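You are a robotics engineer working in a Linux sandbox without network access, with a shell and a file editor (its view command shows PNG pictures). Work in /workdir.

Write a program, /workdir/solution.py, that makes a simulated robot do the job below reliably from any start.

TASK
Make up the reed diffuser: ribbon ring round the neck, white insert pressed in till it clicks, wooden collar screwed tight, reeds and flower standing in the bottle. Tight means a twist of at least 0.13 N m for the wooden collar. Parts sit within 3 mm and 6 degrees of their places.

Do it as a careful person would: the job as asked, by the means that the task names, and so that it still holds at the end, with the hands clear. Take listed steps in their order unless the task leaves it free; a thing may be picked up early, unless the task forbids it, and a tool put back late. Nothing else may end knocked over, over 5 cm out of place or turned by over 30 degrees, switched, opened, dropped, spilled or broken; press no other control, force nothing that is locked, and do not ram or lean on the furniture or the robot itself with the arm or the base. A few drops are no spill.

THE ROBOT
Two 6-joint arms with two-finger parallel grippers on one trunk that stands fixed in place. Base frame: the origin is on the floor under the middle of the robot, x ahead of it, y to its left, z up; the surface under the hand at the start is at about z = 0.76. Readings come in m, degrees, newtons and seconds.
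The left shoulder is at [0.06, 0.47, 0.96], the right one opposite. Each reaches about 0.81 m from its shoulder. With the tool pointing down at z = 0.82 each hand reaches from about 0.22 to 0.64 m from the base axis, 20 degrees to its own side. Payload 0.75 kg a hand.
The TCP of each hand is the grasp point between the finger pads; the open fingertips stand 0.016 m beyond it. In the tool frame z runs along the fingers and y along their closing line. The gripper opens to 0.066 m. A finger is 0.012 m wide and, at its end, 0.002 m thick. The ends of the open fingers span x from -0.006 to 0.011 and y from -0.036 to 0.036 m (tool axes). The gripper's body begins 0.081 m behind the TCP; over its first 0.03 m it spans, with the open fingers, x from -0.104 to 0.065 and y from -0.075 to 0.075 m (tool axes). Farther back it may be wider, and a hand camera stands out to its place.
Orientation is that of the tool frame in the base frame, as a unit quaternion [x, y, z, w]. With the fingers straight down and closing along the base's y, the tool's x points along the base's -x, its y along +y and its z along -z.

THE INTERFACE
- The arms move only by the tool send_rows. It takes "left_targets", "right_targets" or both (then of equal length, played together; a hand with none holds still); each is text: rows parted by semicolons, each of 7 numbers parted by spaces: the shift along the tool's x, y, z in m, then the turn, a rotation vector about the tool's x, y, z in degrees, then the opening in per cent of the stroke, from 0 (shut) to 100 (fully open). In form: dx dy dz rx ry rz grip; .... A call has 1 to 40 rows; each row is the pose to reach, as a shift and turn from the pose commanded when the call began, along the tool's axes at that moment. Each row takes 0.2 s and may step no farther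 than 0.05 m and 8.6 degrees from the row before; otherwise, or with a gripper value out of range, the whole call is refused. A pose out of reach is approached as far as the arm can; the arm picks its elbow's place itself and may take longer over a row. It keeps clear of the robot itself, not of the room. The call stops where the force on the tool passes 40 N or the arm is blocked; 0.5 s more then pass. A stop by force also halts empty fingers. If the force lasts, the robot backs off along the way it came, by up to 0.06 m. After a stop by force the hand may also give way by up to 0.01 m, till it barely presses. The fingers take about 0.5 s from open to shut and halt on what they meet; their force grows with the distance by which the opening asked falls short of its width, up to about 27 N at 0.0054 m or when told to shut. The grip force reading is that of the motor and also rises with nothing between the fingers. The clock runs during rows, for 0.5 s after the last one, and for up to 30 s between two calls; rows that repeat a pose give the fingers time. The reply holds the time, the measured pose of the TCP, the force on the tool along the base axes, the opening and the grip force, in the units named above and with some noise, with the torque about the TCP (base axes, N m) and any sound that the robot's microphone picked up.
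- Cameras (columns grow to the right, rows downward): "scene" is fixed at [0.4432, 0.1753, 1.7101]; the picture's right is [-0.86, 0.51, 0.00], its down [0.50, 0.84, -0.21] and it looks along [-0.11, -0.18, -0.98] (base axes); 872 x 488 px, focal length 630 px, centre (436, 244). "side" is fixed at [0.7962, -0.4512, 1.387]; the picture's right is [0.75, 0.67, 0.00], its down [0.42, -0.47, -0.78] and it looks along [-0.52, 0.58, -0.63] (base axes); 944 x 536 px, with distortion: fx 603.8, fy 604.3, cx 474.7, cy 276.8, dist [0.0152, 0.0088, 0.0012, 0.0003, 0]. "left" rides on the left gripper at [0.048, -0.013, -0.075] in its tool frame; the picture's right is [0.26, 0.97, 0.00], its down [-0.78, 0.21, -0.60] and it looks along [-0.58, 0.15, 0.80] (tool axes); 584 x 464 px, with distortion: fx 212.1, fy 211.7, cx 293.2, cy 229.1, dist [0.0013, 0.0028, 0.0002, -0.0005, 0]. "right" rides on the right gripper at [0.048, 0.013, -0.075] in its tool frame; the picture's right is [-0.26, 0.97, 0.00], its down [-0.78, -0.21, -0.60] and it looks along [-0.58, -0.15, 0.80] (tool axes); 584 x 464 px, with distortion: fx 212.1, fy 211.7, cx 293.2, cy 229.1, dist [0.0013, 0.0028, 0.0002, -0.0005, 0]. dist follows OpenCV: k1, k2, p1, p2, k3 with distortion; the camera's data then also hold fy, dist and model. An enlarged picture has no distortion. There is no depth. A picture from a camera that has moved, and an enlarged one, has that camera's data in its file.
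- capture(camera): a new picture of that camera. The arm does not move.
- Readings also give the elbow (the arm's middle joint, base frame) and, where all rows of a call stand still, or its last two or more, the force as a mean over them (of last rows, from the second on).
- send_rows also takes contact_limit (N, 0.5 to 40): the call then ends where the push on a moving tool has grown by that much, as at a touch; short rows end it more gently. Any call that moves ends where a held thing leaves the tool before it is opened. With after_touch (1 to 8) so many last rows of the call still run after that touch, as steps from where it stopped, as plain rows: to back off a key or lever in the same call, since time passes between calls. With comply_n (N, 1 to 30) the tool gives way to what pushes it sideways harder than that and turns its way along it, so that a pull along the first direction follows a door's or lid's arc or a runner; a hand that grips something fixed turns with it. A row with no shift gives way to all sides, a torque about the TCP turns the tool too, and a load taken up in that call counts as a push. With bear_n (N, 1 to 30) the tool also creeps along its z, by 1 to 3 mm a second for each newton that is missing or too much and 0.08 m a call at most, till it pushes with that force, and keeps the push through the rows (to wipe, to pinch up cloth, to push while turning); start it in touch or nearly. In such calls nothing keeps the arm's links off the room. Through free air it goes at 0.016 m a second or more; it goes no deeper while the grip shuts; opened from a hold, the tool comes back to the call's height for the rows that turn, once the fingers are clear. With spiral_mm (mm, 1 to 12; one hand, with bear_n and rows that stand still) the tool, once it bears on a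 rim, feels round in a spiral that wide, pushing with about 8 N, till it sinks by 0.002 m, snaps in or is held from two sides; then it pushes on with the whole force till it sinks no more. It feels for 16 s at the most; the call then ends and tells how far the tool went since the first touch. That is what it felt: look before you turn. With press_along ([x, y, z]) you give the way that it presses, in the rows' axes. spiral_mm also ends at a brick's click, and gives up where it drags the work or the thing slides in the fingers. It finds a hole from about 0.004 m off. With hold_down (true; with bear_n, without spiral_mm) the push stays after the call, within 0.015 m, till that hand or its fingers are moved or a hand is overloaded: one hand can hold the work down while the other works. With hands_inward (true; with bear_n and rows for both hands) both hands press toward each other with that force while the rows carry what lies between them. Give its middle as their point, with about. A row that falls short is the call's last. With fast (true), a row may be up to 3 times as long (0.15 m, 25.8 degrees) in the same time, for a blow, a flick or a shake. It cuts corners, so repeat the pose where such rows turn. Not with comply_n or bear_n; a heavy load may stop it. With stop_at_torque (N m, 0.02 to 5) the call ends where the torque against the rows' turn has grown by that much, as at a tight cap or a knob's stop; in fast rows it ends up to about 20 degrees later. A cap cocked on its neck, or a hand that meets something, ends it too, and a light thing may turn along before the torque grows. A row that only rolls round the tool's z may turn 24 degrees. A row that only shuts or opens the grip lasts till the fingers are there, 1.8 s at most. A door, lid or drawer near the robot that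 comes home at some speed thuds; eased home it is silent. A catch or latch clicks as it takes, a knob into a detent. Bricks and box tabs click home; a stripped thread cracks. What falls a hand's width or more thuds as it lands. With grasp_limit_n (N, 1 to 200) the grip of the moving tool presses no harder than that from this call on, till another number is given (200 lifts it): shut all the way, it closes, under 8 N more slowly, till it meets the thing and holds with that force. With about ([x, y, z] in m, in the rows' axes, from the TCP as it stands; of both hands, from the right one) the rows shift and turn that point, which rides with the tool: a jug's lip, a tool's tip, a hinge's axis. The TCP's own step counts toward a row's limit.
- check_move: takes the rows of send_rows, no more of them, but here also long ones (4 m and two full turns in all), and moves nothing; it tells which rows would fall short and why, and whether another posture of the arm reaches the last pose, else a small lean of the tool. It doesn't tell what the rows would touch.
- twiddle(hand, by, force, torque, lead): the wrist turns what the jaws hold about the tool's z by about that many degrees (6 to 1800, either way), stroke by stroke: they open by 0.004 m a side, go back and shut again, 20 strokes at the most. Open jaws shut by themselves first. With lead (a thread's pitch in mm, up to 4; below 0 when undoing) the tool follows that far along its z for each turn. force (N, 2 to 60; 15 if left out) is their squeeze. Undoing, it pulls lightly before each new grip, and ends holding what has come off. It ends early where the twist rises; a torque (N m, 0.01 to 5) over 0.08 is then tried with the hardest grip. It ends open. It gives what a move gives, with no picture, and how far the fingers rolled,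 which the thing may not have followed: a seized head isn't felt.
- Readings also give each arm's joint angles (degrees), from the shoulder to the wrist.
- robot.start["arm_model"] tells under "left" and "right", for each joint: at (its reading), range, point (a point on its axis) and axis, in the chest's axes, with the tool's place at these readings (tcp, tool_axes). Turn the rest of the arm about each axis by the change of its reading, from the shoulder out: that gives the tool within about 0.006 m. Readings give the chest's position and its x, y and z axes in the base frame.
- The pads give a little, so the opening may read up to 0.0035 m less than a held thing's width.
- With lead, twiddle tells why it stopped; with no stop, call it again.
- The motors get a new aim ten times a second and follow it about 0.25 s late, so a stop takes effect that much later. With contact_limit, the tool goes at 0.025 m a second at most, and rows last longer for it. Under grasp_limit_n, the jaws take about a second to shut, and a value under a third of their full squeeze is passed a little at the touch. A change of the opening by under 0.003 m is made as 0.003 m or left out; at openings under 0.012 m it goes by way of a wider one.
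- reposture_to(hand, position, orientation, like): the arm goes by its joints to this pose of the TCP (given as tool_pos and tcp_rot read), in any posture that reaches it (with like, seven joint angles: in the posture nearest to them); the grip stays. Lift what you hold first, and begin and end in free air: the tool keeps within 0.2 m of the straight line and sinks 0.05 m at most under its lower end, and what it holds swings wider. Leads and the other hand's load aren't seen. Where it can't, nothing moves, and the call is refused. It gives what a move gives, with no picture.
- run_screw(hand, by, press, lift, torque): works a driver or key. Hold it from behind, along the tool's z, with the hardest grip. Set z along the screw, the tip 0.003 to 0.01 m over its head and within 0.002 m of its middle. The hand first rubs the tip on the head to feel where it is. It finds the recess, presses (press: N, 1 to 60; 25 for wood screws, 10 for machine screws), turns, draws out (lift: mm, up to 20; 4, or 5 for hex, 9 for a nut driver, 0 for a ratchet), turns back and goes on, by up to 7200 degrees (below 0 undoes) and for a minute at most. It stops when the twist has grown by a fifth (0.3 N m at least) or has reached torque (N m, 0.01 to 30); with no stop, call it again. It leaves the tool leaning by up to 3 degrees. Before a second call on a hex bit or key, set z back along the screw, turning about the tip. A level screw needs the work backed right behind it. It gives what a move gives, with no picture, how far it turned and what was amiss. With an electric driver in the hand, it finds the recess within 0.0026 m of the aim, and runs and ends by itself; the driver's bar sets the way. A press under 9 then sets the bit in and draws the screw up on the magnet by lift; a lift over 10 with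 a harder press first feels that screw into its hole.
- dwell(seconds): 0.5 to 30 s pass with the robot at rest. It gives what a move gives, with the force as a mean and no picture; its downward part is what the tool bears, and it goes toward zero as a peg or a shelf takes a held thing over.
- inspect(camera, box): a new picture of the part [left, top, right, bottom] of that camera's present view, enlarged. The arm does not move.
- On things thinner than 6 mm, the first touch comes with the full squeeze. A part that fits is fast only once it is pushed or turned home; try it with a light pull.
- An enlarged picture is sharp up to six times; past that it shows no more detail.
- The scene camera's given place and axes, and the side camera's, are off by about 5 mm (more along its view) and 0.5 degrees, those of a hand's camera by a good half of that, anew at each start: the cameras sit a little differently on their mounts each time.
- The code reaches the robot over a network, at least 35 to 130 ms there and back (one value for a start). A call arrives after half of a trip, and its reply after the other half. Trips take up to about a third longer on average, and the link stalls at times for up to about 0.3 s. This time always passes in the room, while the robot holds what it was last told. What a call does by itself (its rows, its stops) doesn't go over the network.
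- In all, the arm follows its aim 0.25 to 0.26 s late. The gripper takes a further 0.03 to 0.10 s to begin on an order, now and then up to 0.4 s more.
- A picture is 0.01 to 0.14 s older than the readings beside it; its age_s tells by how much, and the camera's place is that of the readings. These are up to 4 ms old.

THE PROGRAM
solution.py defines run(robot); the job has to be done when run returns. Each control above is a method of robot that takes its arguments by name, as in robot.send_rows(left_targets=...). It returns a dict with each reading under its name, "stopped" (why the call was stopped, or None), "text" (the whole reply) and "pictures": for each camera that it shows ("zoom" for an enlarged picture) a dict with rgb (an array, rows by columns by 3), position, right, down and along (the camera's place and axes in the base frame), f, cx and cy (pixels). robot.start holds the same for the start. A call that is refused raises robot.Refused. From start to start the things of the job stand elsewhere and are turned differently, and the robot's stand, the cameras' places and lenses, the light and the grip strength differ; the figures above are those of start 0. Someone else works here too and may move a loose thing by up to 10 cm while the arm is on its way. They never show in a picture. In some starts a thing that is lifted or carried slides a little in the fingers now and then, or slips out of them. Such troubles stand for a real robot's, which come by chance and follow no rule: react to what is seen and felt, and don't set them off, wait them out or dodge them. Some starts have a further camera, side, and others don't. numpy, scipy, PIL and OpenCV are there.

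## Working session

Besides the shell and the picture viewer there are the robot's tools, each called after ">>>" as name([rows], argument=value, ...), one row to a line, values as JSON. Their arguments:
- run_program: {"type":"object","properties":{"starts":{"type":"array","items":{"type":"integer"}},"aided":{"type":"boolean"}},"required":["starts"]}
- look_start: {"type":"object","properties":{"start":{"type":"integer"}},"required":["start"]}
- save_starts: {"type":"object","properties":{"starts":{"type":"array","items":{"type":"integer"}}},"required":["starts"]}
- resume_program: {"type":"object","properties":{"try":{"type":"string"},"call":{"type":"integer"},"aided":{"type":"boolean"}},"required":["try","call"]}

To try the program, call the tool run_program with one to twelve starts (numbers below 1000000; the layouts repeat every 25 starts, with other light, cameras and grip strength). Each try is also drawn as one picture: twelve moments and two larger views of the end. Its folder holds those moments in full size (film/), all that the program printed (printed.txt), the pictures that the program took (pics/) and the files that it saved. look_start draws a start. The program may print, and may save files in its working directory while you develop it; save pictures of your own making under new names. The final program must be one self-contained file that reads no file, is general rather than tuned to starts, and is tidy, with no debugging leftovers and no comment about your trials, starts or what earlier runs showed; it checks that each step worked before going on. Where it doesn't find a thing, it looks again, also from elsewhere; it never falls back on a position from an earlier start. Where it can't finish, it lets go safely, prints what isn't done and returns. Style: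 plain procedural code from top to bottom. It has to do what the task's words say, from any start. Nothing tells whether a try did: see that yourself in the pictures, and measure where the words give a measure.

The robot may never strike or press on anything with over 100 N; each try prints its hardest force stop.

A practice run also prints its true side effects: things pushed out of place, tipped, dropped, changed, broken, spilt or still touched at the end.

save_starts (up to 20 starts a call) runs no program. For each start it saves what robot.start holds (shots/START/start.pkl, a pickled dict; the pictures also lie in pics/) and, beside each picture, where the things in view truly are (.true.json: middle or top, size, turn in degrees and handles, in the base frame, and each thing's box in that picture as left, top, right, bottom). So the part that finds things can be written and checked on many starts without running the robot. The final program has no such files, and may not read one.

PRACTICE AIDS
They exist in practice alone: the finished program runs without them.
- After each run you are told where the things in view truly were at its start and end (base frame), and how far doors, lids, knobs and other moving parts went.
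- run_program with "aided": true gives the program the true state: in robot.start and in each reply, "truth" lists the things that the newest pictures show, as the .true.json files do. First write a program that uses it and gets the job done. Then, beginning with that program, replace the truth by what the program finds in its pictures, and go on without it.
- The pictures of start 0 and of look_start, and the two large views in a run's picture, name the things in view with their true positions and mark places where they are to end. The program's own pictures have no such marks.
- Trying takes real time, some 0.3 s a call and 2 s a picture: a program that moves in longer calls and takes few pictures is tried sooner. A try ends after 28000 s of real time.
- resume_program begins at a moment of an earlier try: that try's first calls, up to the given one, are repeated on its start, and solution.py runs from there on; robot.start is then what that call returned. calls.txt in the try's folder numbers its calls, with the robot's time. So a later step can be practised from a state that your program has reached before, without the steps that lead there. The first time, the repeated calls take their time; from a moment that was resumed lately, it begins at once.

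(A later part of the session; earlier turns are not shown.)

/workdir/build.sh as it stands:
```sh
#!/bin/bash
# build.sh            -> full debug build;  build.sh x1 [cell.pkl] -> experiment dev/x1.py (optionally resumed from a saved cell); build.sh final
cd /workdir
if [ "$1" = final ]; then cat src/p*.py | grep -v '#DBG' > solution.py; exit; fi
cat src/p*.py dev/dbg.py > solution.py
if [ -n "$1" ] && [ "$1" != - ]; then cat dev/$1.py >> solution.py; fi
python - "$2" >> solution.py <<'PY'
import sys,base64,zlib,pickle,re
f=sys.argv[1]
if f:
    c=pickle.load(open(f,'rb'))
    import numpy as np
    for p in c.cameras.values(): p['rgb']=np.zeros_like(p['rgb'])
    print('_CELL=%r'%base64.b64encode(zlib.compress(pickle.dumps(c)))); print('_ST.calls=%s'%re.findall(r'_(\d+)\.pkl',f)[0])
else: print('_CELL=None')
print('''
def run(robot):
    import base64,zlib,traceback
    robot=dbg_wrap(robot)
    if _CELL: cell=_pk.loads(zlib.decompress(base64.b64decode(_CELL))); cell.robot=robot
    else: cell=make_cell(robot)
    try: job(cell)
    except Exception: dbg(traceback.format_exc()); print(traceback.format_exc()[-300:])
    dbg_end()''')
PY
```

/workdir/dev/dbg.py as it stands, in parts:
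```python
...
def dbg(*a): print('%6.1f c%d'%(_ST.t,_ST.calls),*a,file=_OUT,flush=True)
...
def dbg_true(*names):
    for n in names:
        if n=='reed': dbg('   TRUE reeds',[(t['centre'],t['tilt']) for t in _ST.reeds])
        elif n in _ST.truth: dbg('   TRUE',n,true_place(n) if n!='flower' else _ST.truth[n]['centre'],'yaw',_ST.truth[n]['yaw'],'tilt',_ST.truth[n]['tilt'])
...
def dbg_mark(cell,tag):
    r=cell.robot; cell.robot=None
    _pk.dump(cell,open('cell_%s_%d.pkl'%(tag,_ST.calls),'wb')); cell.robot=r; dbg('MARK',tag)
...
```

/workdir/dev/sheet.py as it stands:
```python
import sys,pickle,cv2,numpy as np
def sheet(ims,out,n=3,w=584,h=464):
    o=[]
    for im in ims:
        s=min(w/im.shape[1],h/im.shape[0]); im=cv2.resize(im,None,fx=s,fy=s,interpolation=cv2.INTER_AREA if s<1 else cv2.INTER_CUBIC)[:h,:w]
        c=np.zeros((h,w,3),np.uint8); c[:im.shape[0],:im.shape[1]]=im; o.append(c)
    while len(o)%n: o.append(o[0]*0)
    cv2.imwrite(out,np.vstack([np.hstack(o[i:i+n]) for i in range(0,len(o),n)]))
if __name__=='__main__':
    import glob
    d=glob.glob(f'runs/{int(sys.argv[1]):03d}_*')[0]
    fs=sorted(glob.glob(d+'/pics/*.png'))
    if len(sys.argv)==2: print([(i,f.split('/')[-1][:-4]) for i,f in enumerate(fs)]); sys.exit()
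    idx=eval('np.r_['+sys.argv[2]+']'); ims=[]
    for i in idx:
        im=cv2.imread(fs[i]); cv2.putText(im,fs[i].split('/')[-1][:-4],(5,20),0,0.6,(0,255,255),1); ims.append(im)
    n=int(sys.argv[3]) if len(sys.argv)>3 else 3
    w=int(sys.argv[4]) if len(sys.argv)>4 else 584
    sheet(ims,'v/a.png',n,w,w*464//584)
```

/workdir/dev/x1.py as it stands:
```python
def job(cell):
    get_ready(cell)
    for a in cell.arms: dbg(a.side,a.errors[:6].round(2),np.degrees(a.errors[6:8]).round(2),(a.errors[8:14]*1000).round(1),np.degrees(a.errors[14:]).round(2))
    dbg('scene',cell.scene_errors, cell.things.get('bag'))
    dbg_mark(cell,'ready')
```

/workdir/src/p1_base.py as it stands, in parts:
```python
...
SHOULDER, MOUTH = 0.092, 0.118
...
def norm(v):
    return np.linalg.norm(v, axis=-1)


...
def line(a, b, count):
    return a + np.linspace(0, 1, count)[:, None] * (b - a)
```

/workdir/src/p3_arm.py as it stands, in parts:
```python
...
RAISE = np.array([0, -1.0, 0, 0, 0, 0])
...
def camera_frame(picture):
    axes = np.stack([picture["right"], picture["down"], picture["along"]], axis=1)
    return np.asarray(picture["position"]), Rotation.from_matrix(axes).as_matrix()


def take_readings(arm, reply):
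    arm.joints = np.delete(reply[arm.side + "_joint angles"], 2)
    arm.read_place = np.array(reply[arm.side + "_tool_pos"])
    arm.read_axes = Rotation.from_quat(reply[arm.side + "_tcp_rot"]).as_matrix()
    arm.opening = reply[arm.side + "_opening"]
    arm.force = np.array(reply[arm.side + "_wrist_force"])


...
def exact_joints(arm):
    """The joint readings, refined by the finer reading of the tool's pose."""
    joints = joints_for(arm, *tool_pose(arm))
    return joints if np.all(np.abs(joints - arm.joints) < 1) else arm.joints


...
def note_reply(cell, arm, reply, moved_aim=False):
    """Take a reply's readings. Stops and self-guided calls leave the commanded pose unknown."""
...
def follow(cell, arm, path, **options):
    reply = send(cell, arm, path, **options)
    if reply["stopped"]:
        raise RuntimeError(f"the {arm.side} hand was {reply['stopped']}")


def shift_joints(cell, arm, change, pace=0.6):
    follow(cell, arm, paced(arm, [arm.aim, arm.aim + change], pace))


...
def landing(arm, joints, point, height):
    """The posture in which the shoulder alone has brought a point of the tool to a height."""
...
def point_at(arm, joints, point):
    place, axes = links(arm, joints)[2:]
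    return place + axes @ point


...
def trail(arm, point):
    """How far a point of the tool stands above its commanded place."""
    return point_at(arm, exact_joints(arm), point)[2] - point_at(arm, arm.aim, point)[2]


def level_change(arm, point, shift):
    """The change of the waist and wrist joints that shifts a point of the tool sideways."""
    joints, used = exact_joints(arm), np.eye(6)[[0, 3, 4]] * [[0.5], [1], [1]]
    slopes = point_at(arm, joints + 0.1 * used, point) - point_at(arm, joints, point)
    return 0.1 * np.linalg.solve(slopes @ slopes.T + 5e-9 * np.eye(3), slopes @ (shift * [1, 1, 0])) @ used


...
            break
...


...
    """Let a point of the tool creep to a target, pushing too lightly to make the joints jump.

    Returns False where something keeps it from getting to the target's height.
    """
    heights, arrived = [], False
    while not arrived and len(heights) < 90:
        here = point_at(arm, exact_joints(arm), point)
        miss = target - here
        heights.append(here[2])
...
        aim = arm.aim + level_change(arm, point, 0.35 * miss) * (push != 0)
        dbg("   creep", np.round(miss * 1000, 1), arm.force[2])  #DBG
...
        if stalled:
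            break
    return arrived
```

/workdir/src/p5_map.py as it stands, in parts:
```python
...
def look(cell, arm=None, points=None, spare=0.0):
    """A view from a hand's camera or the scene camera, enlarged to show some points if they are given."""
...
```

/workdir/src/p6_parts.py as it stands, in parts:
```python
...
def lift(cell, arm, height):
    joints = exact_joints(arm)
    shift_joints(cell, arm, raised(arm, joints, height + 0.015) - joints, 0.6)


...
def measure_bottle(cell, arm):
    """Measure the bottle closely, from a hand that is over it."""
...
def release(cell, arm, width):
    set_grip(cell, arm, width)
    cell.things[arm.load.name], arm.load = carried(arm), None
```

```bash
cd /workdir && cat dev/dbg.py dev/x12.py dev/x6.py dev/x9.py dev/log.py dev/tools.py dev/show.py dev/ed.py; cat dev/x11.py dev/x10.py
```

```text
import pickle as _pk, time as _time
np.set_printoptions(precision=4,suppress=True,linewidth=220)
_OUT=open('out.txt','w'); _VIEWS=[]; _ST=Record(t=0,truth={},calls=0,reeds=[],joints=False)
_N={'ribbon ring':'ring','neck insert':'insert','wooden collar':'collar','diffuser bottle':'bottle','reed block':'block','wood flower':'flower'}
def dbg(*a): print('%6.1f c%d'%(_ST.t,_ST.calls),*a,file=_OUT,flush=True)
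def _truth(r):
    if 'truth' in r:
        reeds=[]
        for t in r['truth']:
            if t['name']=='reed': reeds.append(t)
            if t['name'] in _N: _ST.truth[_N[t['name']]]=t
        if reeds: _ST.reeds=reeds
def dbg_wrap(robot):
    _truth(robot.start)
    def wrap(name):
        f=getattr(robot,name)
        def g(**k):
            r=f(**k); _ST.calls+=1; _truth(r); _ST.t=r.get('time_s',_ST.t); return r
        return g
    return Record(start=robot.start,Refused=robot.Refused,**{n:wrap(n) for n in('send_rows','capture','inspect','reposture_to','twiddle','dwell')})
def dbg_reply(cell,arm,r):
    extra=[l for l in r['text'].split('\n') if not l.startswith(('left_','right_','chest','right joints','left joints','truth','time_s'))]
    if _ST.joints: dbg('      J',arm.side[0],'aim',np.round(arm.aim,2),'lag',np.round(exact_joints(arm)-arm.aim,2),'p',np.round(tool_pose(arm)[0]*1000,1),'F',arm.force,'T',np.array(r[arm.side+'_wrist_torque']),'o',arm.opening)
    if extra: dbg('   TEXT',arm.side,' | '.join(extra)[:400])
def true_place(name):
    t=_ST.truth.get(name)
    if t is None: return None
    c=np.array(t['centre'],float)
    if name=='ring': c=c+turn(2,t['yaw'])@[0,0.003,0]
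    return c-Z*t['size'][2]/2
def dbg_true(*names):
    for n in names:
        if n=='reed': dbg('   TRUE reeds',[(t['centre'],t['tilt']) for t in _ST.reeds])
        elif n in _ST.truth: dbg('   TRUE',n,true_place(n) if n!='flower' else _ST.truth[n]['centre'],'yaw',_ST.truth[n]['yaw'],'tilt',_ST.truth[n]['tilt'])
def dbg_look(cell,v):
    v.index=len(_VIEWS); v.fits=[]
    a=v.arm
    _VIEWS.append(dict(t=_ST.t,call=_ST.calls,image=np.round(v.image*v.white).astype('u1'),white=v.white,eye=v.eye,axes=v.axes,focal=v.focal,centre=v.centre,size=v.size,screens=v.screens,
        cam=a.side if a else 'scene',tool=tool_pose(a) if a else None,opening=a.opening if a else None,fits=v.fits,truth=dict(_ST.truth),reeds=list(_ST.reeds),things={k:dict(name=t.name,place=t.place,axes=t.axes) for k,t in cell.things.items()}))
def dbg_fit(cell,v,f):
    v.fits.append({k:x for k,x in vars(f).items() if k in('name','place','axes','match','count','debug','good')})
def dbg_calibration(cell,res):
    e=[(t.place-true_place(k))[:2]*1000 for k,t in cell.things.items() if k in LANDMARKS and true_place(k) is not None]
    dbg('   calib n',len(res),'res',np.percentile(norm(res),[50,90,100]).round(1),'err',np.round(e,1).tolist())
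def dbg_state(cell):
    return dict(arms=[vars(a) for a in cell.arms],cell={k:v for k,v in vars(cell).items() if k not in('robot','arms','sightings')})
def dbg_mark(cell,tag):
    r=cell.robot; cell.robot=None
    _pk.dump(cell,open('cell_%s_%d.pkl'%(tag,_ST.calls),'wb')); cell.robot=r; dbg('MARK',tag)
def dbg_end():
    for v in _VIEWS:
        v['image']=cv2.imencode('.png',v['image'],[cv2.IMWRITE_PNG_COMPRESSION,1])[1]
    _pk.dump(_VIEWS,open('views.pkl','wb'))
def job(cell):
    arm,right=cell.arms; mouth=cell.things['bottle'].place+MOUTH*Z; TH=11
    measure_load(cell,arm)
    up=upright(arm); lows=np.vstack([unit(up[:,:,1]*[1,1,0])*s for s in(1,-1)])
    axes=spin(np.cross(Z,lows)*np.radians(TH))@np.vstack([up,up])
    J,m=merits(cell,arm,arm.load.place,mouth,axes,hand_beads(0.04),ON_BOTTLE)
    k=np.argmax(np.where(m>0.5,m-awkwardness(J),-1)); axes=axes[k]; low=lows[k]; dbg(J[k],low)
    travel(cell,arm,raised(arm,J[k],0.045),margin=0.02)
    want=spin(np.cross(Z,low)*np.radians(TH))
    for height in (0.024,0.007):
        view,mouth=measure_bottle(cell,arm); measure_load(cell,arm)
        axes=swing(axes@arm.load.axes[:,2],want@Z)@axes
        tip=arm.load.place+axes.T@want@low*0.01003
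        line_up(cell,arm,tip,mouth+low*0.0113,axes,0.0015)
        trails=come_down(cell,arm,tip,mouth[2]+height); dbg('trails',trails)
    def where(t):
        d=point_at(arm,exact_joints(arm),tip)-mouth; dbg(t,'along,across,z',np.round(1000*np.array([d@low,d@np.cross(Z,low),d[2]]),1)); look(cell,arm,mouth,0.035); dbg_true('insert','bottle')
    view,mouth=measure_bottle(cell,arm); measure_load(cell,arm)
    low=unit(carried(arm).axes[:,2]*[1,1,0]); tip=arm.load.place+unit(np.cross(arm.load.axes[:,2],np.cross(tool_pose(arm)[1].T@low,arm.load.axes[:,2])))*0.01003
    where('start'); cell.S=Record(tip=tip,low=low,mouth=mouth,trails=trails); dbg_mark(cell,'tilt')
    creep(cell,arm,tip,mouth+low*0.0113+0.003*Z,trails)
    dbg(creep(cell,arm,tip,mouth+low*0.0113-0.004*Z,trails)); where('touch')
    dz=point_at(arm,exact_joints(arm),tip)[2]-mouth[2]; sight=mouth-view.eye; mouth=mouth+sight*dz/sight[2]
    creep(cell,arm,tip,mouth+low*0.0113+0.0008*Z,trails,0.002)
    follow(cell,arm,list(line(arm.aim,arm.aim+level_change(arm,tip,mouth+low*0.008-point_at(arm,exact_joints(arm),tip)),4)[1:]))
    dbg(creep(cell,arm,tip,mouth+low*0.008-0.0009*Z,trails)); where('dipped'); dbg_mark(cell,'dipped')
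    follow(cell,arm,list(line(arm.aim,arm.aim+level_change(arm,tip,low*0.008),9)[1:])); where('swept')
    dbg(creep(cell,arm,tip,point_at(arm,exact_joints(arm),tip)*[1,1,0]+(mouth[2]-0.006)*Z,trails,0.002)); where('in')
    release(cell,arm,0.042); where('released'); lift(cell,arm,0.03); where('lifted')
    dbg_mark(cell,'in')
def roll(cell,arm,deg,step=20,**o):
    n=int(abs(deg)/step+0.99)
    text=';'.join(f'0 0 0 0 0 {a:.2f} {arm.grip:.1f}' for a in np.linspace(0,deg,n+1)[1:])
    r=cell.robot.send_rows(**{arm.side+'_targets':text},**o)
    note_reply(cell,arm,r,True); return r
def job(cell):
    arm=cell.arms[0]; _ST.joints=True
    release(cell,arm,0.055); look(cell,arm,cell.things['collar'].place,0.04); dbg_true('collar','bottle')
    lift(cell,arm,0.03); _ST.joints=False
    b=cell.things['bottle'].place; place=b+(0.109+0.016)*Z; point=0.006*Z
    axes=tool_axes(BEARINGS,0); J,m=merits(cell,arm,point,place,axes,hand_beads(0.055),('bottle','ring','collar'))
    dbg(np.c_[J[:,5],m].round(2).tolist())
    k=np.argmin(np.abs(J[:,5]*arm.mirror[5]+110)); travel(cell,arm,raised(arm,J[k],0.035),but=('collar',))
    view=look(cell,arm,place,0.04); c=refit(cell,view,cell.things['collar'],reach=0.003,lean=5); dbg(c.match,c.place,c.axes[:,2]); dbg_true('collar')
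    line_up(cell,arm,point,c.place+0.016*Z,axes[k],0.0007); lower(cell,arm,point,c.place[2]+0.016)
    _ST.joints=True
    set_grip(cell,arm,0); look(cell,arm,place,0.04); dbg_true('collar','bottle'); dbg_mark(cell,'grip')
    for k in range(3):
        roll(cell,arm,80,bear_n=5,stop_at_torque=0.2); look(cell,arm,place,0.04); dbg_true('collar','bottle','ring')
    dbg_mark(cell,'turned')
def job(cell):
    left,right=cell.arms; cell.things['ring'].axes=turn(2,-45)
    d=turn(2,39-90)@turn(1,-8)@X; cell.things['flower']=Record(name='flower',place=np.array([0.302,-0.114,0.765])-0.118*d,axes=swing(Z,d))
    goal=cell.things['bottle'].place+MOUTH*Z
    plan=plan_carry(cell,'insert',goal,('bottle','ring')); arm=plan.arm
    take(cell,'insert',plan); park(cell,arm)
    p=plan_screwing(cell,left,cell.things['bottle'].place); dbg(p); cell.plan=p
    hold_bottle(cell,p.holding); look(cell,right); look(cell,None,goal,0.15); dbg_true('bottle'); dbg_mark(cell,'holding')
import sys,glob,re
f=glob.glob(f'/workdir/runs/{int(sys.argv[1]):03d}_*/out.txt' if '_' not in sys.argv[1] else f'/workdir/runs/{sys.argv[1]}/out.txt')[0]
skip=sys.argv[2].split(',') if len(sys.argv)>2 else []
out=[];prev=None
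for l in open(f):
    l=l.rstrip(); m=re.match(r'\s*[\d.]+ c\d+\s+(creep|line_up) (.*)',l)
    if any(s in l for s in skip): continue
    if m:
        v=re.sub(r'\s+',' ',m.group(2)).replace('[ ','[').replace(' ]',']').replace('. ',' ').replace('.]',']')
        if m.group(1)=='line_up': v=v.split(']')[0]+']'
        if prev==m.group(1): out[-1]+=' '+v
        else: out.append(l[:m.start(2)]+v)
        prev=m.group(1)
    else: out.append(l[:260]); prev=None
print('\n'.join(re.sub(r' +',' ',o) for o in out))
import pickle, json, glob, sys, os
sys.path.insert(0,'/workdir/dev')
from sheet import sheet
for f in sorted(glob.glob('/workdir/src/p*.py')): exec(compile(open(f).read(),f,'exec'))
np.set_printoptions(precision=4,suppress=True,linewidth=200)
NAMES={'ring':'ribbon ring','insert':'neck insert','collar':'wooden collar','bottle':'diffuser bottle','block':'reed block','flower':'wood flower'}
def rawview(p,white=None): return make_view(p,np.array(p['position']),np.c_[p['right'],p['down'],p['along']],white)
def loadpic(f):
    f=f.replace('.png','')
    p={k:(np.array(v) if isinstance(v,list) else v) for k,v in json.load(open(f+'.json')).items()}; p['rgb']=cv2.imread(f+'.png')[:,:,::-1]; return p
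def start_truth(s):
    T={}
    for f in glob.glob(f'/workdir/shots/{s%25}/pics/*.true.json'):
        for t in json.load(open(f))['things']:
            for k,n in NAMES.items():
                if t['name']==n: T[k]=t
    return T
def draw(view,fits,scale=1,crop=False):
    im=np.clip(view.image[:,:,::-1]*190,0,255).astype('u1')
    if crop:
        P=np.vstack([f.debug[0] for f in fits if hasattr(f,'debug')] or [view.size[None]/2]); P=np.clip(P,0,view.size-1)
        c=(P.min(0)+P.max(0))/2; r=max(np.ptp(P,axis=0).max()*0.6,15); scale=crop/2/r; o=c-r
    else: o=np.zeros(2)
    im=cv2.warpAffine(im,np.array([[scale,0,-o[0]*scale],[0,scale,-o[1]*scale]]),(crop,crop) if crop else tuple((view.size*scale).astype(int)),flags=cv2.INTER_CUBIC)
    for f in fits:
        if not hasattr(f,'debug'): continue
        for a,b,g,u in zip(*f.debug[:4]):
            cv2.circle(im,tuple(np.round(np.clip((a-o)*scale,-1e4,1e4)*16).astype(int)),18,(0,255,0) if g else (0,0,255) if u else (255,0,0),-1,cv2.LINE_AA,4)
    return im
def label(im,t):
    cv2.putText(im,t,(4,14),0,0.45,(0,0,0),3); cv2.putText(im,t,(4,14),0,0.45,(0,255,255),1); return im
def rundir(n): return glob.glob(f'/workdir/runs/{int(n):03d}_*')[0] if '_' not in str(n) else f'/workdir/runs/{n}'
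def views(n):
    out=[]
    for k,v in enumerate(pickle.load(open(rundir(n)+'/views.pkl','rb'))):
        v=Record(**v); v.png=v.image; v.k=k; v.fits=[Record(**f) for f in v.fits]; v.things={a:Record(**t) for a,t in v.things.items()}; v.image=None; out.append(v)
    return out
def load(v):
    if v.image is None: v.image=(cv2.imdecode(v.png,1)/v.white).astype('f4')
    return v
def lastfits(v): return list({f.name:f for f in v.fits}.values())
def truth_cell(s):
    st=pickle.load(open(f'/workdir/shots/{s}/start.pkl','rb')); cell=make_cell(Record(start=st)); T=start_truth(s)
    for k,t in T.items():
        c=np.array(t['centre'])
        if k=='flower':
            d=turn(2,t['yaw']-90)@turn(1,t['tilt']-90)@X; cell.things[k]=Record(name=k,place=c-0.118*d,axes=swing(Z,d))
        else: set_thing(cell,Record(name=k,place=np.r_[c[:2],TABLE],axes=turn(2,t['yaw'])))
    for f in glob.glob(f'/workdir/shots/{s}/pics/*.true.json'):
        for t in json.load(open(f))['things']:
            if t['name'].endswith('gift bow'): cell.things['bag']=Record(name='bag',place=np.array([t['centre'][0]+0.03,t['centre'][1],TABLE]),axes=np.eye(3))
    for a in cell.arms: a.aim=a.joints=rest_posture(a)
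    return cell
exec(open('/workdir/dev/tools.py').read())
V=views(sys.argv[1])
if len(sys.argv)==2:
    print(' '.join(f"{v.k}:{v.cam[0]}{int(v.focal[0])}@{v.call}"+''.join(f"[{f.name[:3]}{f.match:.2f}]" for f in lastfits(v)) for v in V)); sys.exit()
n=int(sys.argv[3]) if len(sys.argv)>3 else 3; w=int(sys.argv[4]) if len(sys.argv)>4 else 584
ims=[label(draw(load(V[i]),lastfits(V[i]) if len(sys.argv)<6 else []),f'{V[i].k} {V[i].cam} c{V[i].call} '+' '.join(f'{f.name} {f.match:.2f}' for f in lastfits(V[i]))) for i in eval('np.r_['+sys.argv[2]+']')]
sheet(ims,'v/a.png',n,w,w*464//584)
def sub(f,a,b,n=1):
    f='/workdir/'+f if '/' in f else __import__('glob').glob('/workdir/src/'+f+'*')[0]
    s=open(f).read(); assert s.count(a)>=1,(f,a); assert n==0 or s.count(a)==1,('many',a); open(f,'w').write(s.replace(a,b))
def job(cell):
    arm,right=cell.arms
    shift_joints(cell,arm,8*RAISE); anchor(cell,arm); shift_joints(cell,arm,-3*RAISE); base=arm.aim.copy()
    P0=tool_pose(arm)[0]; d=unit((P0-arm.shoulder)*[1,1,0]); B=np.c_[d,np.cross(Z,d),Z]*1000; e=np.eye(6)
    def rep(tag,f,n=8,ax=2):
        P=[tool_pose(arm)[0]]
        for i in range(n): f(i); P.append(tool_pose(arm)[0])
        Q=(np.array(P)-P0)@B
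        dbg(tag,Q[:,ax].round(1),'end',Q[-1].round(1),'lag',(exact_joints(arm)-arm.aim).round(2))
    dw=lambda s:lambda i:note_reply(cell,arm,cell.robot.dwell(seconds=s))
    rep('dwell1',dw(1)); rep('dwell5',dw(5))
    for b in (0.3,0.5,-0.3,-0.5):
        follow(cell,arm,[arm.aim-b*RAISE]); rep(f'bias{b} dwell2',dw(2)); rep('   rows',lambda i:follow(cell,arm,[arm.aim]*8),5); 
    for j,ax in((4,0),(3,1)):
      for b in (0.15,0.15,-0.15,-0.15):
        rep(f'j{j} bias{b}',lambda i:follow(cell,arm,[arm.aim+b*e[j]]) if i==0 else dw(1)(i),6,ax)
def job(cell):
    arm,right=cell.arms; mouth=cell.things['bottle'].place+MOUTH*Z
    axes=upright(arm); J,m=merits(cell,arm,arm.load.place,mouth,axes,hand_beads(0.04),ON_BOTTLE)
    g=clearance(arm,J,hand_beads(0.04),arm_now(right),table=False); dbg(np.c_[J[:,5],m,g].round(3).tolist())
    k=np.argmax(np.where(m>0.5,np.minimum(g,0.02)-0.01*awkwardness(J),-1)); axes=axes[k]
    travel(cell,arm,raised(arm,J[k],0.04),margin=0.02)
    for height in (0.02,0.006,None):
        view,mouth=measure_bottle(cell,arm); measure_load(cell,arm)
        axes=swing(axes@arm.load.axes[:,2],Z)@axes
        if height:
            line_up(cell,arm,arm.load.place,mouth,axes,0.001); lower(cell,arm,arm.load.place,mouth[2]+height,0.003)
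    dbg(carried(arm).place-mouth); dbg_true('insert','bottle'); cell.mouth=mouth; dbg_mark(cell,'over'); _ST.joints=True
    r=send(cell,arm,[arm.aim]*3,bear_n=10,spiral_mm=3)
    look(cell,arm,mouth,0.03); look(cell,right,mouth,0.03); dbg_true('insert','bottle')
```

```bash
cd /workdir && cat > /tmp/e.py <<'EOF'
exec(open('/workdir/dev/ed.py').read())
s=open('/workdir/src/p3_arm.py').read()
i=s.index('def come_down(')
s=s[:i]+'''def settle(cell, arm, point):
    """Wait in free air till friction has let go of the joints. Gives the trail at which the arm then rests."""
    for attempt in range(6):
        before = point_at(arm, exact_joints(arm), point)[2]
        note_reply(cell, arm, cell.robot.dwell(seconds=10 if attempt else 3))
        drift = point_at(arm, exact_joints(arm), point)[2] - before
        rise = np.clip(-drift * (1.3 if attempt else 4), -0.004, 0.004)
        follow(cell, arm, [landing(arm, arm.aim, point, point_at(arm, arm.aim, point)[2] + rise)])
        dbg("   settle", drift * 1000, trail(arm, point) * 1000)  #DBG
        if attempt and abs(drift) < 0.0003:
            break
    return trail(arm, point)


def creep(cell, arm, point, target, rest, tolerance=0.0004):
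    """Let a point of the tool creep to a target, pushing too lightly to make the joints jump.

    Returns False where something keeps it from getting to the target's height.
    """
    heights, arrived = [], False
    while not arrived and len(heights) < 90:
        here = point_at(arm, exact_joints(arm), point)
        miss = target - here
        heights.append(here[2])
        arrived = abs(miss[2]) < 0.00025 and norm(miss[:2]) < tolerance * (1 + len(heights) / 30)
        stalled = len(heights) > 5 and abs(miss[2]) > 0.0006 and (here[2] - heights[-4]) * np.sign(miss[2]) < 0.00025
        push = 0 if arrived or stalled else 0.42 * np.clip(miss[2] / 0.0005, -1, 1)
        aim = arm.aim + level_change(arm, point, 0.35 * miss) * (push != 0)
        dbg("   creep", np.round(miss * 1000, 1), arm.force[2])  #DBG
        follow(cell, arm, [landing(arm, aim, point, here[2] - rest) + push * RAISE] * (6 if push else 1))
        if stalled:
            break
    return arrived
'''
open('/workdir/src/p3_arm.py','w').write(s)
EOF
python /tmp/e.py
cat > dev/x13.py <<'EOF'
def job(cell):
    arm,right=cell.arms; S=cell.S; tip,low,mouth=S.tip,S.low,S.mouth
    def where(t):
        d=point_at(arm,exact_joints(arm),tip)-mouth; dbg(t,'along,across,z',np.round(1000*np.array([d@low,d@np.cross(Z,low),d[2]]),1)); look(cell,arm,mouth,0.035); dbg_true('insert','bottle')
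    rest=settle(cell,arm,tip); where('settled')
    view,mouth=measure_bottle(cell,arm)
    creep(cell,arm,tip,mouth+low*0.0113+0.003*Z,rest)
    dbg(creep(cell,arm,tip,mouth+low*0.0113-0.004*Z,rest)); where('touch')
    dz=point_at(arm,exact_joints(arm),tip)[2]-mouth[2]; sight=mouth-view.eye; mouth=mouth+sight*dz/sight[2]
    creep(cell,arm,tip,mouth+low*0.0113+0.0008*Z,rest,0.002)
    follow(cell,arm,list(line(arm.aim,arm.aim+level_change(arm,tip,mouth+low*0.008-point_at(arm,exact_joints(arm),tip)),4)[1:]))
    dbg(creep(cell,arm,tip,mouth+low*0.008-0.0009*Z,rest)); where('dipped'); S.rest=rest; S.mouth=mouth; dbg_mark(cell,'dipped')
    follow(cell,arm,list(line(arm.aim,arm.aim+level_change(arm,tip,low*0.009),9)[1:])); where('swept')
    dbg(creep(cell,arm,tip,point_at(arm,exact_joints(arm),tip)*[1,1,0]+(mouth[2]-0.006)*Z,rest,0.002)); where('in')
    release(cell,arm,0.042); where('released'); lift(cell,arm,0.03); where('lifted')
    dbg_mark(cell,'in')
EOF
./build.sh x13 runs/034_start0/cell_tilt_122.pkl
```

```text
(no output)
```

>>> resume_program(try="034_start0", call=122, aided=true)

```text
start 0: the program ran to its end; ended at 324 s after 78 calls; force stops 0; side effects: none; picture: runs/035_start0/film.png
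truly, at the start (base frame, m): diffuser bottle middle [0.439, 0.083, 0.819], turned -46.0 degrees; ribbon ring middle [0.516, -0.139, 0.764], turned -17.0 degrees; reed middle [0.389, -0.047, 0.859], turned -90.0 degrees; reed middle [0.389, -0.123, 0.859], turned -90.0 degrees; reed middle [0.441, -0.047, 0.859], turned -90.0 degrees; wood flower middle [0.302, -0.114, 0.765], turned 39.0 degrees; neck insert middle [0.497, 0.21, 0.766], turned -7.0 degrees; wooden collar middle [0.338, 0.009, 0.772], turned 29.0 degrees; reed block middle [0.415, -0.085, 0.777], turned -90.0 degrees; 25 dollar hang tag middle [0.338, 0.287, 0.76], turned 177.0 degrees; 35 dollar hang tag middle [0.395, 0.287, 0.76], turned 180.0 degrees; 50 dollar hang tag middle [0.452, 0.287, 0.76], turned -177.0 degrees; fern gift bow middle [0.703, 0.191, 0.986], turned -88.0 degrees; fern gift bag front handle middle [0.721, 0.195, 1.003], turned -88.0 degrees; fern gift bag back handle middle [0.767, 0.2, 1.009], turned -90.0 degrees; bottle cap middle [0.744, 0.234, 0.914], turned -83.0 degrees
truly, at the end (base frame, m): diffuser bottle middle [0.439, 0.083, 0.819], turned -46.0 degrees; ribbon ring middle [0.437, 0.08, 0.856], turned -42.0 degrees; reed middle [0.389, -0.047, 0.859], turned -90.0 degrees; reed middle [0.389, -0.123, 0.859], turned -90.0 degrees; reed middle [0.441, -0.047, 0.859], turned -90.0 degrees; wood flower middle [0.302, -0.114, 0.765], turned 39.0 degrees; neck insert middle [0.439, 0.083, 0.875], turned -23.0 degrees; wooden collar middle [0.338, 0.009, 0.772], turned 29.0 degrees; reed block middle [0.415, -0.085, 0.777], turned -90.0 degrees; 50 dollar hang tag middle [0.452, 0.287, 0.76], turned -177.0 degrees; 35 dollar hang tag middle [0.395, 0.287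, 0.76], turned 180.0 degrees; 25 dollar hang tag middle [0.338, 0.287, 0.76], turned 177.0 degrees; fern gift bow middle [0.703, 0.191, 0.986], turned -88.0 degrees; packed bath pouf middle [0.696, 0.217, 0.815], turned -86.0 degrees; clear cap middle [0.75, 0.159, 0.934], turned -85.0 degrees; fern gift bag front handle middle [0.721, 0.195, 1.003], turned -88.0 degrees
```

```bash
cd /workdir && python dev/log.py 35
```

```text
 175.3 c124 settle -0.11598966142045697 -8.15955977781635
 186.7 c126 settle -0.3045765538328693 -8.959898854054016
 198.3 c128 settle -0.9153898560416707 -11.04953207515036
 209.7 c130 settle -0.4940592848404757 -12.185868430282909
 221.1 c132 settle 0.29787336323972013 -11.500759694831665
 221.1 c132 settled along,across,z [11.7 -1.2 6.4]
 221.1 c133 TRUE insert [0.436 0.082 0.8865] yaw -23.0 tilt 10
 221.1 c133 TRUE bottle [0.439 0.083 0.76 ] yaw -46.0 tilt 0
 221.1 c134 bottle 0.7230769230769231 [ 0.7221 -0.0269 -0.6051] [-0.0149 0.0513]
 221.1 c134 creep [1 -0.7 -4] -1.0 [1.3 -1.1 -4.1] -1.7 [1.2 -1 -4.1] -1.1 [0.5 -0.1 -2.6] 0.9 [0.4 0.1 -2.4] 1.3 [0.5 -0 -2.2] 1.6 [0.2 0.3 -1.9] 2.4 [0.2 0.2 -1.7] 0.9 [-0.2 0.6 -1.4] 2.4 [1 -0.9 -0.8] -1.5 [0.9 -0.8 -0.5] -0.6 [-0.8 1.1 -0.5] 2.2 [-0.7 0.8 -0.1] 1.5 [-0.6 0.7 0.1] -0.4 [0.1 -0.1 0.1] -1.6 [-0 -0 -6.9] -1.5 [-0.2 -0.5 -6.8] 0.6 [-0.1 -0.6 -6.5] -0.1 [-0.2 -0.8 -6.5] 0.0 [0.2 -0.5 -6.2] -0.1 [0.2 -0.5 -6] 1.6 [0.2 -0.6 -5.7] 1.5 [0.2 -0.6 -5.5] 2.0 [0.2 -0.6 -5.3] 1.4 [0.2 -0.4 -5.2] 0.6 [0.2 -0.4 -5] 1.1 [0 -0.2 -4.8] 2.2 [-0.1 -0.2 -4.6] 0.7 [-0.1 -0.1 -4.4] 1.3 [-0.2 0 -4.4] 2.5 [-0.2 0.2 -4.4] 2.7
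 275.2 c165 False
 275.2 c165 touch along,across,z [11.3 0.5 0.4]
 275.2 c166 TRUE insert [0.438 0.081 0.8795] yaw -23.0 tilt 10
 275.2 c166 TRUE bottle [0.439 0.083 0.76 ] yaw -46.0 tilt 0
 275.2 c166 creep [-1 0.2 0.8] 1.3 [-0.1 0 0.7] -0.5 [-0.3 0.1 0.6] 0.4 [-0.3 0.2 0.4] -0.1 [-0.3 0.2 0.3] 0.2 [-0.1 0.2 0.2] -2.4 [2.1 1.8 -1] -0.4 [0.7 0.1 -0.9] 1.7 [0.8 -0.1 -0.6] 1.6 [0.8 -0.1 -0.1] 1.6 [0.3 0.1 -1.3] 1.1 [-0.2 -0.1 -1.1] -0.8
 296.1 c179 False
 296.1 c179 dipped along,across,z [ 7.9 0.5 -0.7]
 296.1 c180 TRUE insert [0.44 0.083 0.8795] yaw -23.0 tilt 11
 296.1 c180 TRUE bottle [0.439 0.083 0.76 ] yaw -46.0 tilt 0
 296.1 c180 MARK dipped
 298.4 c181 swept along,across,z [11.3 -0.7 -0.4]
 298.4 c182 TRUE insert [0.437 0.082 0.8795] yaw -23.0 tilt 10
 298.4 c182 TRUE bottle [0.439 0.082 0.76 ] yaw -46.0 tilt 0
 298.4 c182 creep [0 0 -5.8] 2.7 [0.5 0.7 -5.7] -0.7 [0.5 0.9 -5.4] 1.1 [0.6 1 -5.1] 1.6 [0.5 1.1 -5] 0.6 [0.6 1.1 -4.8] 2.3 [0.5 0.9 -4.8] 0.9 [0.6 0.9 -4.6] 0.7 [0.6 0.8 -4.4] 1.3 [0.3 0.6 -3.6] 2.0 [1 -0.4 -3.6] -0.9 [0.9 -0.3 -3.5] -0.3 [0.8 -0.3 -3.5] 0.4
 320.8 c195 False
 320.8 c195 in along,across,z [11.3 -0.4 -2.6]
 320.8 c196 TRUE insert [0.437 0.081 0.8765] yaw -23.0 tilt 10
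 320.8 c196 TRUE bottle [0.438 0.082 0.76 ] yaw -46.0 tilt 0
 321.9 c197 released along,across,z [10.7 0.7 -2. ]
 321.9 c198 TRUE insert [0.433 0.076 0.8695] yaw -19.0 tilt 4
 321.9 c198 TRUE bottle [0.436 0.079 0.762] yaw -46.0 tilt 4
 323.6 c199 lifted along,across,z [11.2 3. 31. ]
 323.6 c200 TRUE insert [0.439 0.083 0.8685] yaw -23.0 tilt 0
 323.6 c200 TRUE bottle [0.439 0.083 0.76 ] yaw -46.0 tilt 0
 323.6 c200 MARK in
```

```bash
cd /workdir && python dev/show.py 35 && python dev/show.py 35 "2:8" 3 500 raw
```

```text
0:l770@133 1:l589@134[bot0.72] 2:l730@166 3:l713@180 4:l730@182 5:l713@196 6:l714@198 7:l897@200
```

View /workdir/v/a.png

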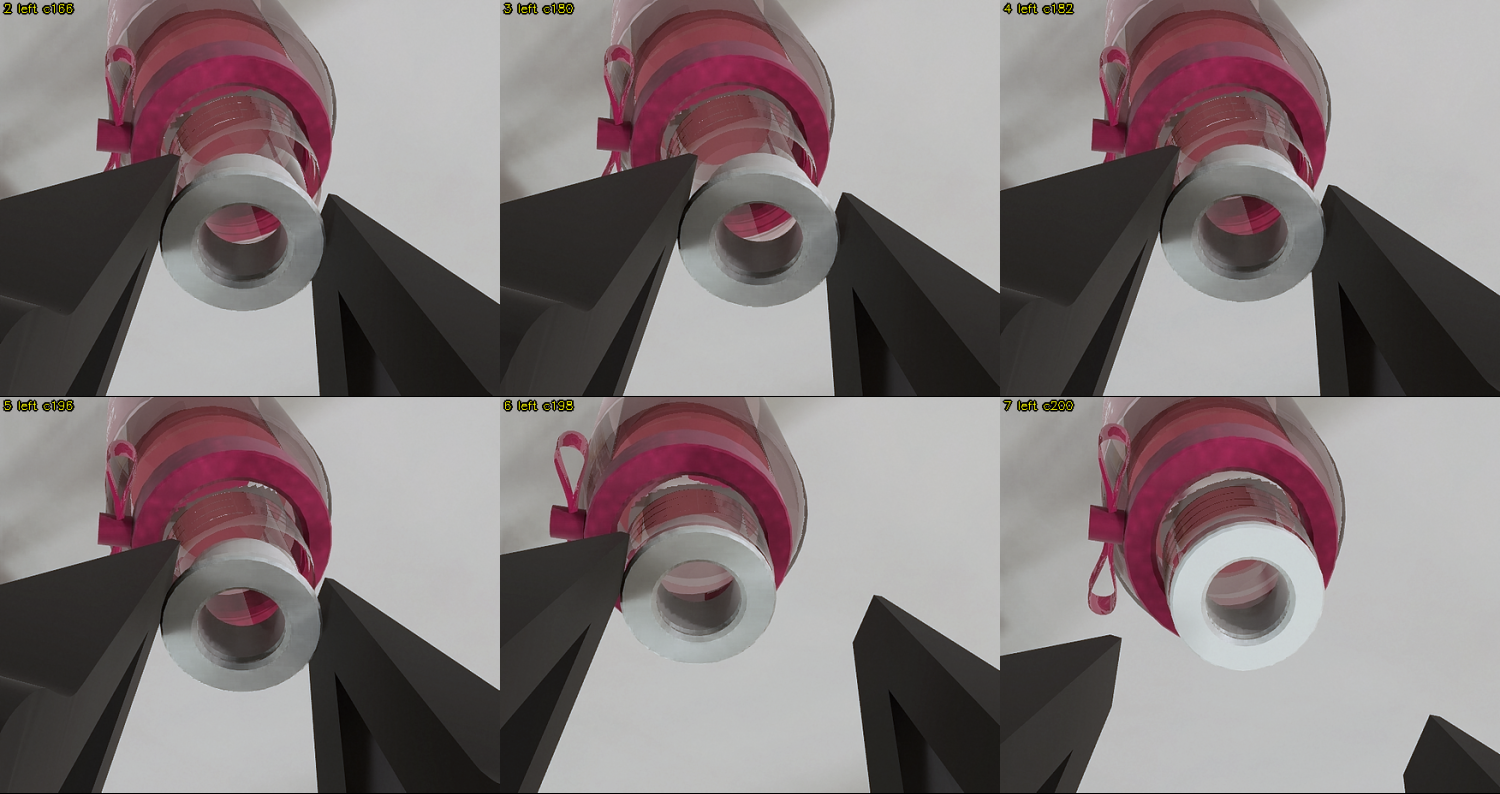

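```bash
cd /workdir && cat > dev/x14.py <<'EOF'
def side(cell,tag,p,r=22):
    pic=cell.cameras['side']; eye,axes=camera_frame(pic)
    l=(p-eye)@axes; u=l[:2]/l[2]*pic['f']+[pic['cx'],pic['cy']]
    z=cell.robot.inspect(camera='side',box=[int(u[0]-r*1.76),int(u[1]-r),int(u[0]+r*1.76),int(u[1]+r)])['pictures']['zoom']
    cv2.imwrite(f'side_{tag}.png',z['rgb'][:,:,::-1])
def job(cell):
    arm,right=cell.arms; p=cell.things['bottle'].place+MOUTH*Z
    take_readings(arm,cell.robot.dwell(seconds=0.5)); side(cell,'a',p,28); dbg_true('insert','bottle')
    for k,g in enumerate((44,52,64,64)):
        r=cell.robot.send_rows(left_targets=f'0 0 0 0 0 0 {g}'); dbg(r['left_opening'],r['left_tool_pos']); side(cell,'bcde'[k],p,28); dbg_true('insert','bottle')
EOF
./build.sh x14 runs/035_start0/cell_dipped_180.pkl
```

```text
(no output)
```

>>> resume_program(try="035_start0", call=196, aided=true)

```text
start 0: the program ran to its end; ended at 327 s after 10 calls; force stops 0; side effects: none; picture: runs/036_start0/film.png
truly, at the start (base frame, m): diffuser bottle middle [0.439, 0.083, 0.819], turned -46.0 degrees; ribbon ring middle [0.516, -0.139, 0.764], turned -17.0 degrees; reed middle [0.389, -0.047, 0.859], turned -90.0 degrees; reed middle [0.389, -0.123, 0.859], turned -90.0 degrees; reed middle [0.441, -0.047, 0.859], turned -90.0 degrees; wood flower middle [0.302, -0.114, 0.765], turned 39.0 degrees; neck insert middle [0.497, 0.21, 0.766], turned -7.0 degrees; wooden collar middle [0.338, 0.009, 0.772], turned 29.0 degrees; reed block middle [0.415, -0.085, 0.777], turned -90.0 degrees; 25 dollar hang tag middle [0.338, 0.287, 0.76], turned 177.0 degrees; 35 dollar hang tag middle [0.395, 0.287, 0.76], turned 180.0 degrees; 50 dollar hang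 tag middle [0.452, 0.287, 0.76], turned -177.0 degrees; fern gift bow middle [0.703, 0.191, 0.986], turned -88.0 degrees; fern gift bag front handle middle [0.721, 0.195, 1.003], turned -88.0 degrees; fern gift bag back handle middle [0.767, 0.2, 1.009], turned -90.0 degrees; bottle cap middle [0.744, 0.234, 0.914], turned -83.0 degrees
truly, at the end (base frame, m): diffuser bottle middle [0.439, 0.083, 0.819], turned -46.0 degrees; ribbon ring middle [0.437, 0.08, 0.856], turned -41.0 degrees; reed middle [0.389, -0.047, 0.859], turned -90.0 degrees; reed middle [0.389, -0.123, 0.859], turned -90.0 degrees; reed middle [0.441, -0.047, 0.859], turned -90.0 degrees; wood flower middle [0.302, -0.114, 0.765], turned 39.0 degrees; neck insert middle [0.439, 0.083, 0.875], turned -17.0 degrees; wooden collar middle [0.338, 0.009, 0.772], turned 29.0 degrees; reed block middle [0.415, -0.085, 0.777], turned -90.0 degrees; 50 dollar hang tag middle [0.452, 0.287, 0.76], turned -177.0 degrees; 35 dollar hang tag middle [0.395, 0.287, 0.76], turned 180.0 degrees; 25 dollar hang tag middle [0.338, 0.287, 0.76], turned 177.0 degrees; packed bath pouf middle [0.696, 0.217, 0.815], turned -86.0 degrees; fern gift bow middle [0.703, 0.191, 0.986], turned -88.0 degrees; fern gift bag middle [0.736, 0.201, 0.861]; clear cap middle [0.75, 0.159, 0.934], turned -85.0 degrees
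```

```bash
cd /workdir && python dev/log.py 36; python -c "
import sys; sys.path.insert(0,'dev')
from sheet import sheet; import cv2,glob
sheet([cv2.imread(f)[:,200:744] for f in sorted(glob.glob('runs/036_start0/side_*.png'))],'v/a.png',3,500,492)"
```

```text
 322.0 c182 TRUE insert [0.437 0.081 0.8765] yaw -23.0 tilt 10
 322.0 c182 TRUE bottle [0.438 0.082 0.76 ] yaw -46.0 tilt 0
 323.3 c183 0.0284 [0.4355, 0.0853, 0.8944]
 323.3 c184 TRUE insert [0.439 0.083 0.8685] yaw -17.0 tilt 0
 323.3 c184 TRUE bottle [0.439 0.083 0.76 ] yaw -46.0 tilt 0
 324.4 c185 0.0346 [0.4353, 0.0853, 0.8936]
 324.4 c186 TRUE insert [0.439 0.083 0.8685] yaw -17.0 tilt 0
 324.4 c186 TRUE bottle [0.439 0.083 0.76 ] yaw -46.0 tilt 0
 325.6 c187 0.0425 [0.4353, 0.0853, 0.8936]
 325.6 c188 TRUE insert [0.439 0.083 0.8685] yaw -17.0 tilt 0
 325.6 c188 TRUE bottle [0.439 0.083 0.76 ] yaw -46.0 tilt 0
 326.5 c189 0.0425 [0.4352, 0.0852, 0.8936]
 326.5 c190 TRUE insert [0.439 0.083 0.8685] yaw -17.0 tilt 0
 326.5 c190 TRUE bottle [0.439 0.083 0.76 ] yaw -46.0 tilt 0
```

View /workdir/v/a.png

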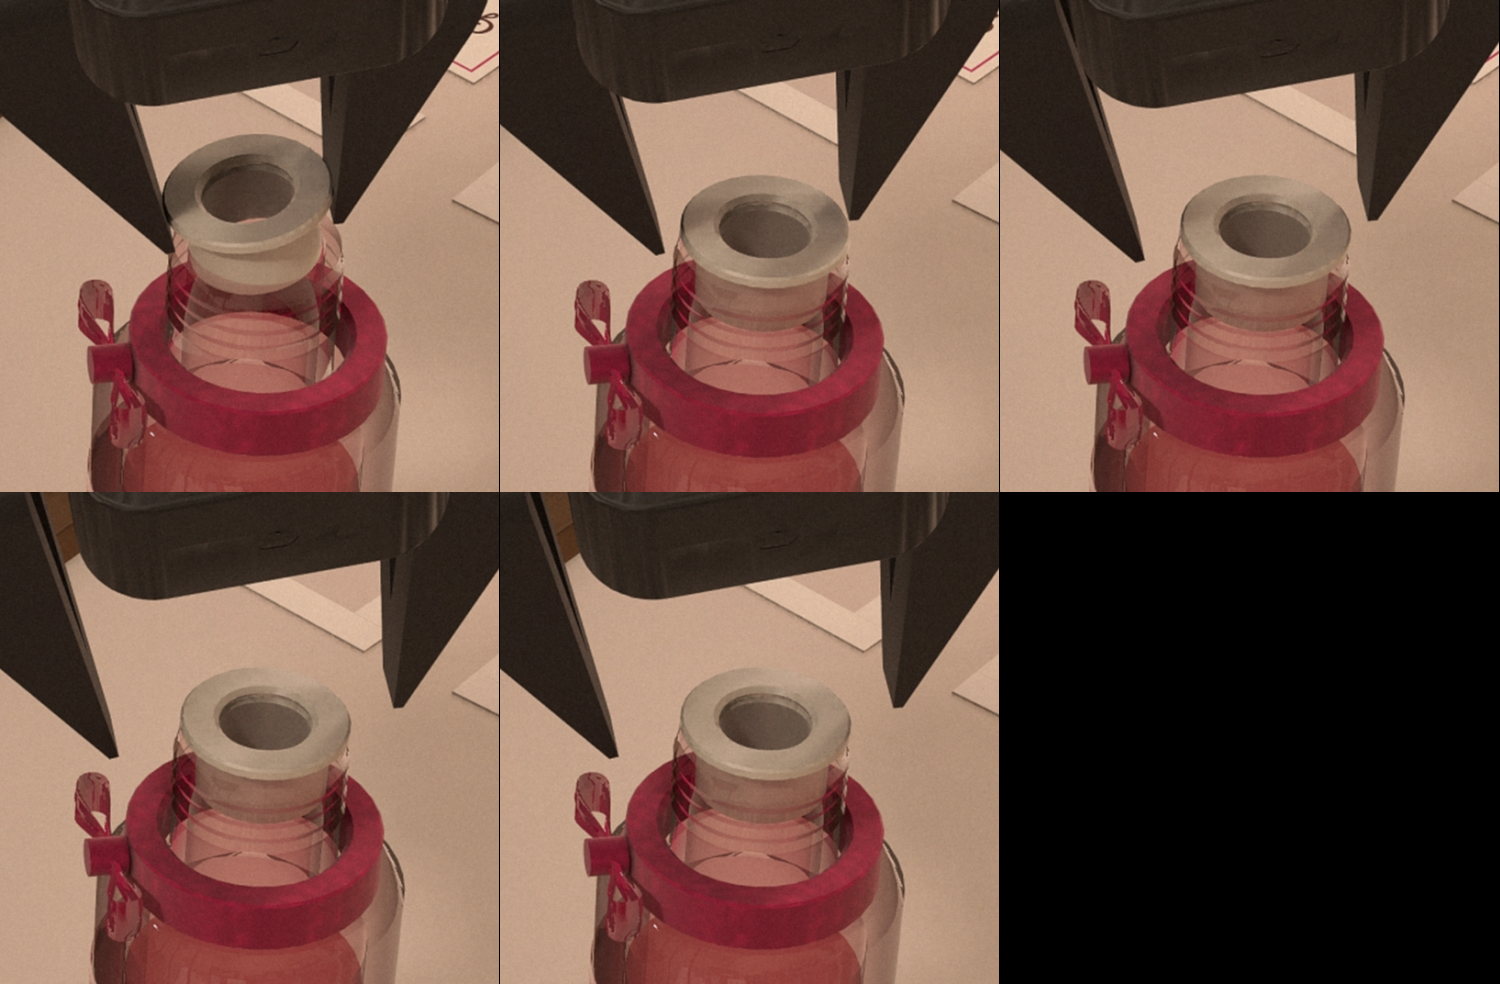

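```bash
cd /workdir
cat > dev/x15.py <<'EOF'
def job(cell):
    arm,right=cell.arms; tip=cell.S.tip
    shift_joints(cell,arm,3*RAISE)
    P=lambda:point_at(arm,exact_joints(arm),tip)
    def dw(s): note_reply(cell,arm,cell.robot.dwell(seconds=s))
    e=np.eye(6)
    dw(30);dw(30);dw(30)
    for j,bs in((0,(0.05,-0.05,0.1,-0.1,0.2,-0.2,0.4,-0.4)),(2,(0.2,-0.2,0.3,-0.3,0.4,-0.4,0.5,-0.5,0.65,-0.65)),(1,(0.3,-0.3,0.5,-0.5,0.65,-0.65)),(4,(0.1,-0.1,0.2,-0.2,0.3,-0.3)),(3,(0.1,-0.1,0.2,-0.2,0.3,-0.3))):
        base=arm.aim.copy(); sl=point_at(arm,arm.joints+0.1*e[j],tip)-point_at(arm,arm.joints,tip); sl*=10
        for b in bs:
            p0=P(); follow(cell,arm,[base+b*e[j]]); out=[(P()-p0)@sl/(sl@sl)/b]
            for s in(1.3,3,5): dw(s); out.append((P()-p0)@sl/(sl@sl)/b)
            dbg('j',j,'b',b,'mm',round(norm(sl)*b*1000,1),np.round(out,2)); follow(cell,arm,[base]); dw(30)
EOF
./build.sh x15 runs/034_start0/cell_tilt_122.pkl
```

```text
(no output)
```

>>> resume_program(try="034_start0", call=122)

```text
start 0: the program ran to its end; ended at 1820 s after 220 calls; force stops 0; side effects: rd insert is still touched; picture: runs/037_start0/film.png
truly, at the start (base frame, m): diffuser bottle middle [0.439, 0.083, 0.819], turned -46.0 degrees; ribbon ring middle [0.516, -0.139, 0.764], turned -17.0 degrees; reed middle [0.389, -0.047, 0.859], turned -90.0 degrees; reed middle [0.389, -0.123, 0.859], turned -90.0 degrees; reed middle [0.441, -0.047, 0.859], turned -90.0 degrees; wood flower middle [0.302, -0.114, 0.765], turned 39.0 degrees; neck insert middle [0.497, 0.21, 0.766], turned -7.0 degrees; wooden collar middle [0.338, 0.009, 0.772], turned 29.0 degrees; reed block middle [0.415, -0.085, 0.777], turned -90.0 degrees; 25 dollar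 hang tag middle [0.338, 0.287, 0.76], turned 177.0 degrees; 35 dollar hang tag middle [0.395, 0.287, 0.76], turned 180.0 degrees; 50 dollar hang tag middle [0.452, 0.287, 0.76], turned -177.0 degrees; fern gift bow middle [0.703, 0.191, 0.986], turned -88.0 degrees; fern gift bag front handle middle [0.721, 0.195, 1.003], turned -88.0 degrees; fern gift bag back handle middle [0.767, 0.2, 1.009], turned -90.0 degrees; bottle cap middle [0.744, 0.234, 0.914], turned -83.0 degrees
truly, at the end (base frame, m): diffuser bottle middle [0.439, 0.083, 0.819], turned -46.0 degrees; ribbon ring middle [0.438, 0.08, 0.856], turned -41.0 degrees; reed middle [0.389, -0.047, 0.859], turned -90.0 degrees; reed middle [0.389, -0.123, 0.859], turned -90.0 degrees; reed middle [0.441, -0.047, 0.859], turned -90.0 degrees; wood flower middle [0.302, -0.114, 0.765], turned 39.0 degrees; neck insert middle [0.439, 0.079, 0.919], turned -29.0 degrees; wooden collar middle [0.338, 0.009, 0.772], turned 29.0 degrees; reed block middle [0.415, -0.085, 0.777], turned -90.0 degrees; 50 dollar hang tag middle [0.452, 0.287, 0.76], turned -177.0 degrees; 35 dollar hang tag middle [0.395, 0.287, 0.76], turned 180.0 degrees; 25 dollar hang tag middle [0.338, 0.287, 0.76], turned 177.0 degrees; fern gift bow middle [0.703, 0.191, 0.986], turned -88.0 degrees; packed bath pouf middle [0.696, 0.217, 0.815], turned -86.0 degrees; clear cap middle [0.75, 0.159, 0.934], turned -85.0 degrees; fern gift bag front handle middle [0.721, 0.195, 1.003], turned -88.0 degrees
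```

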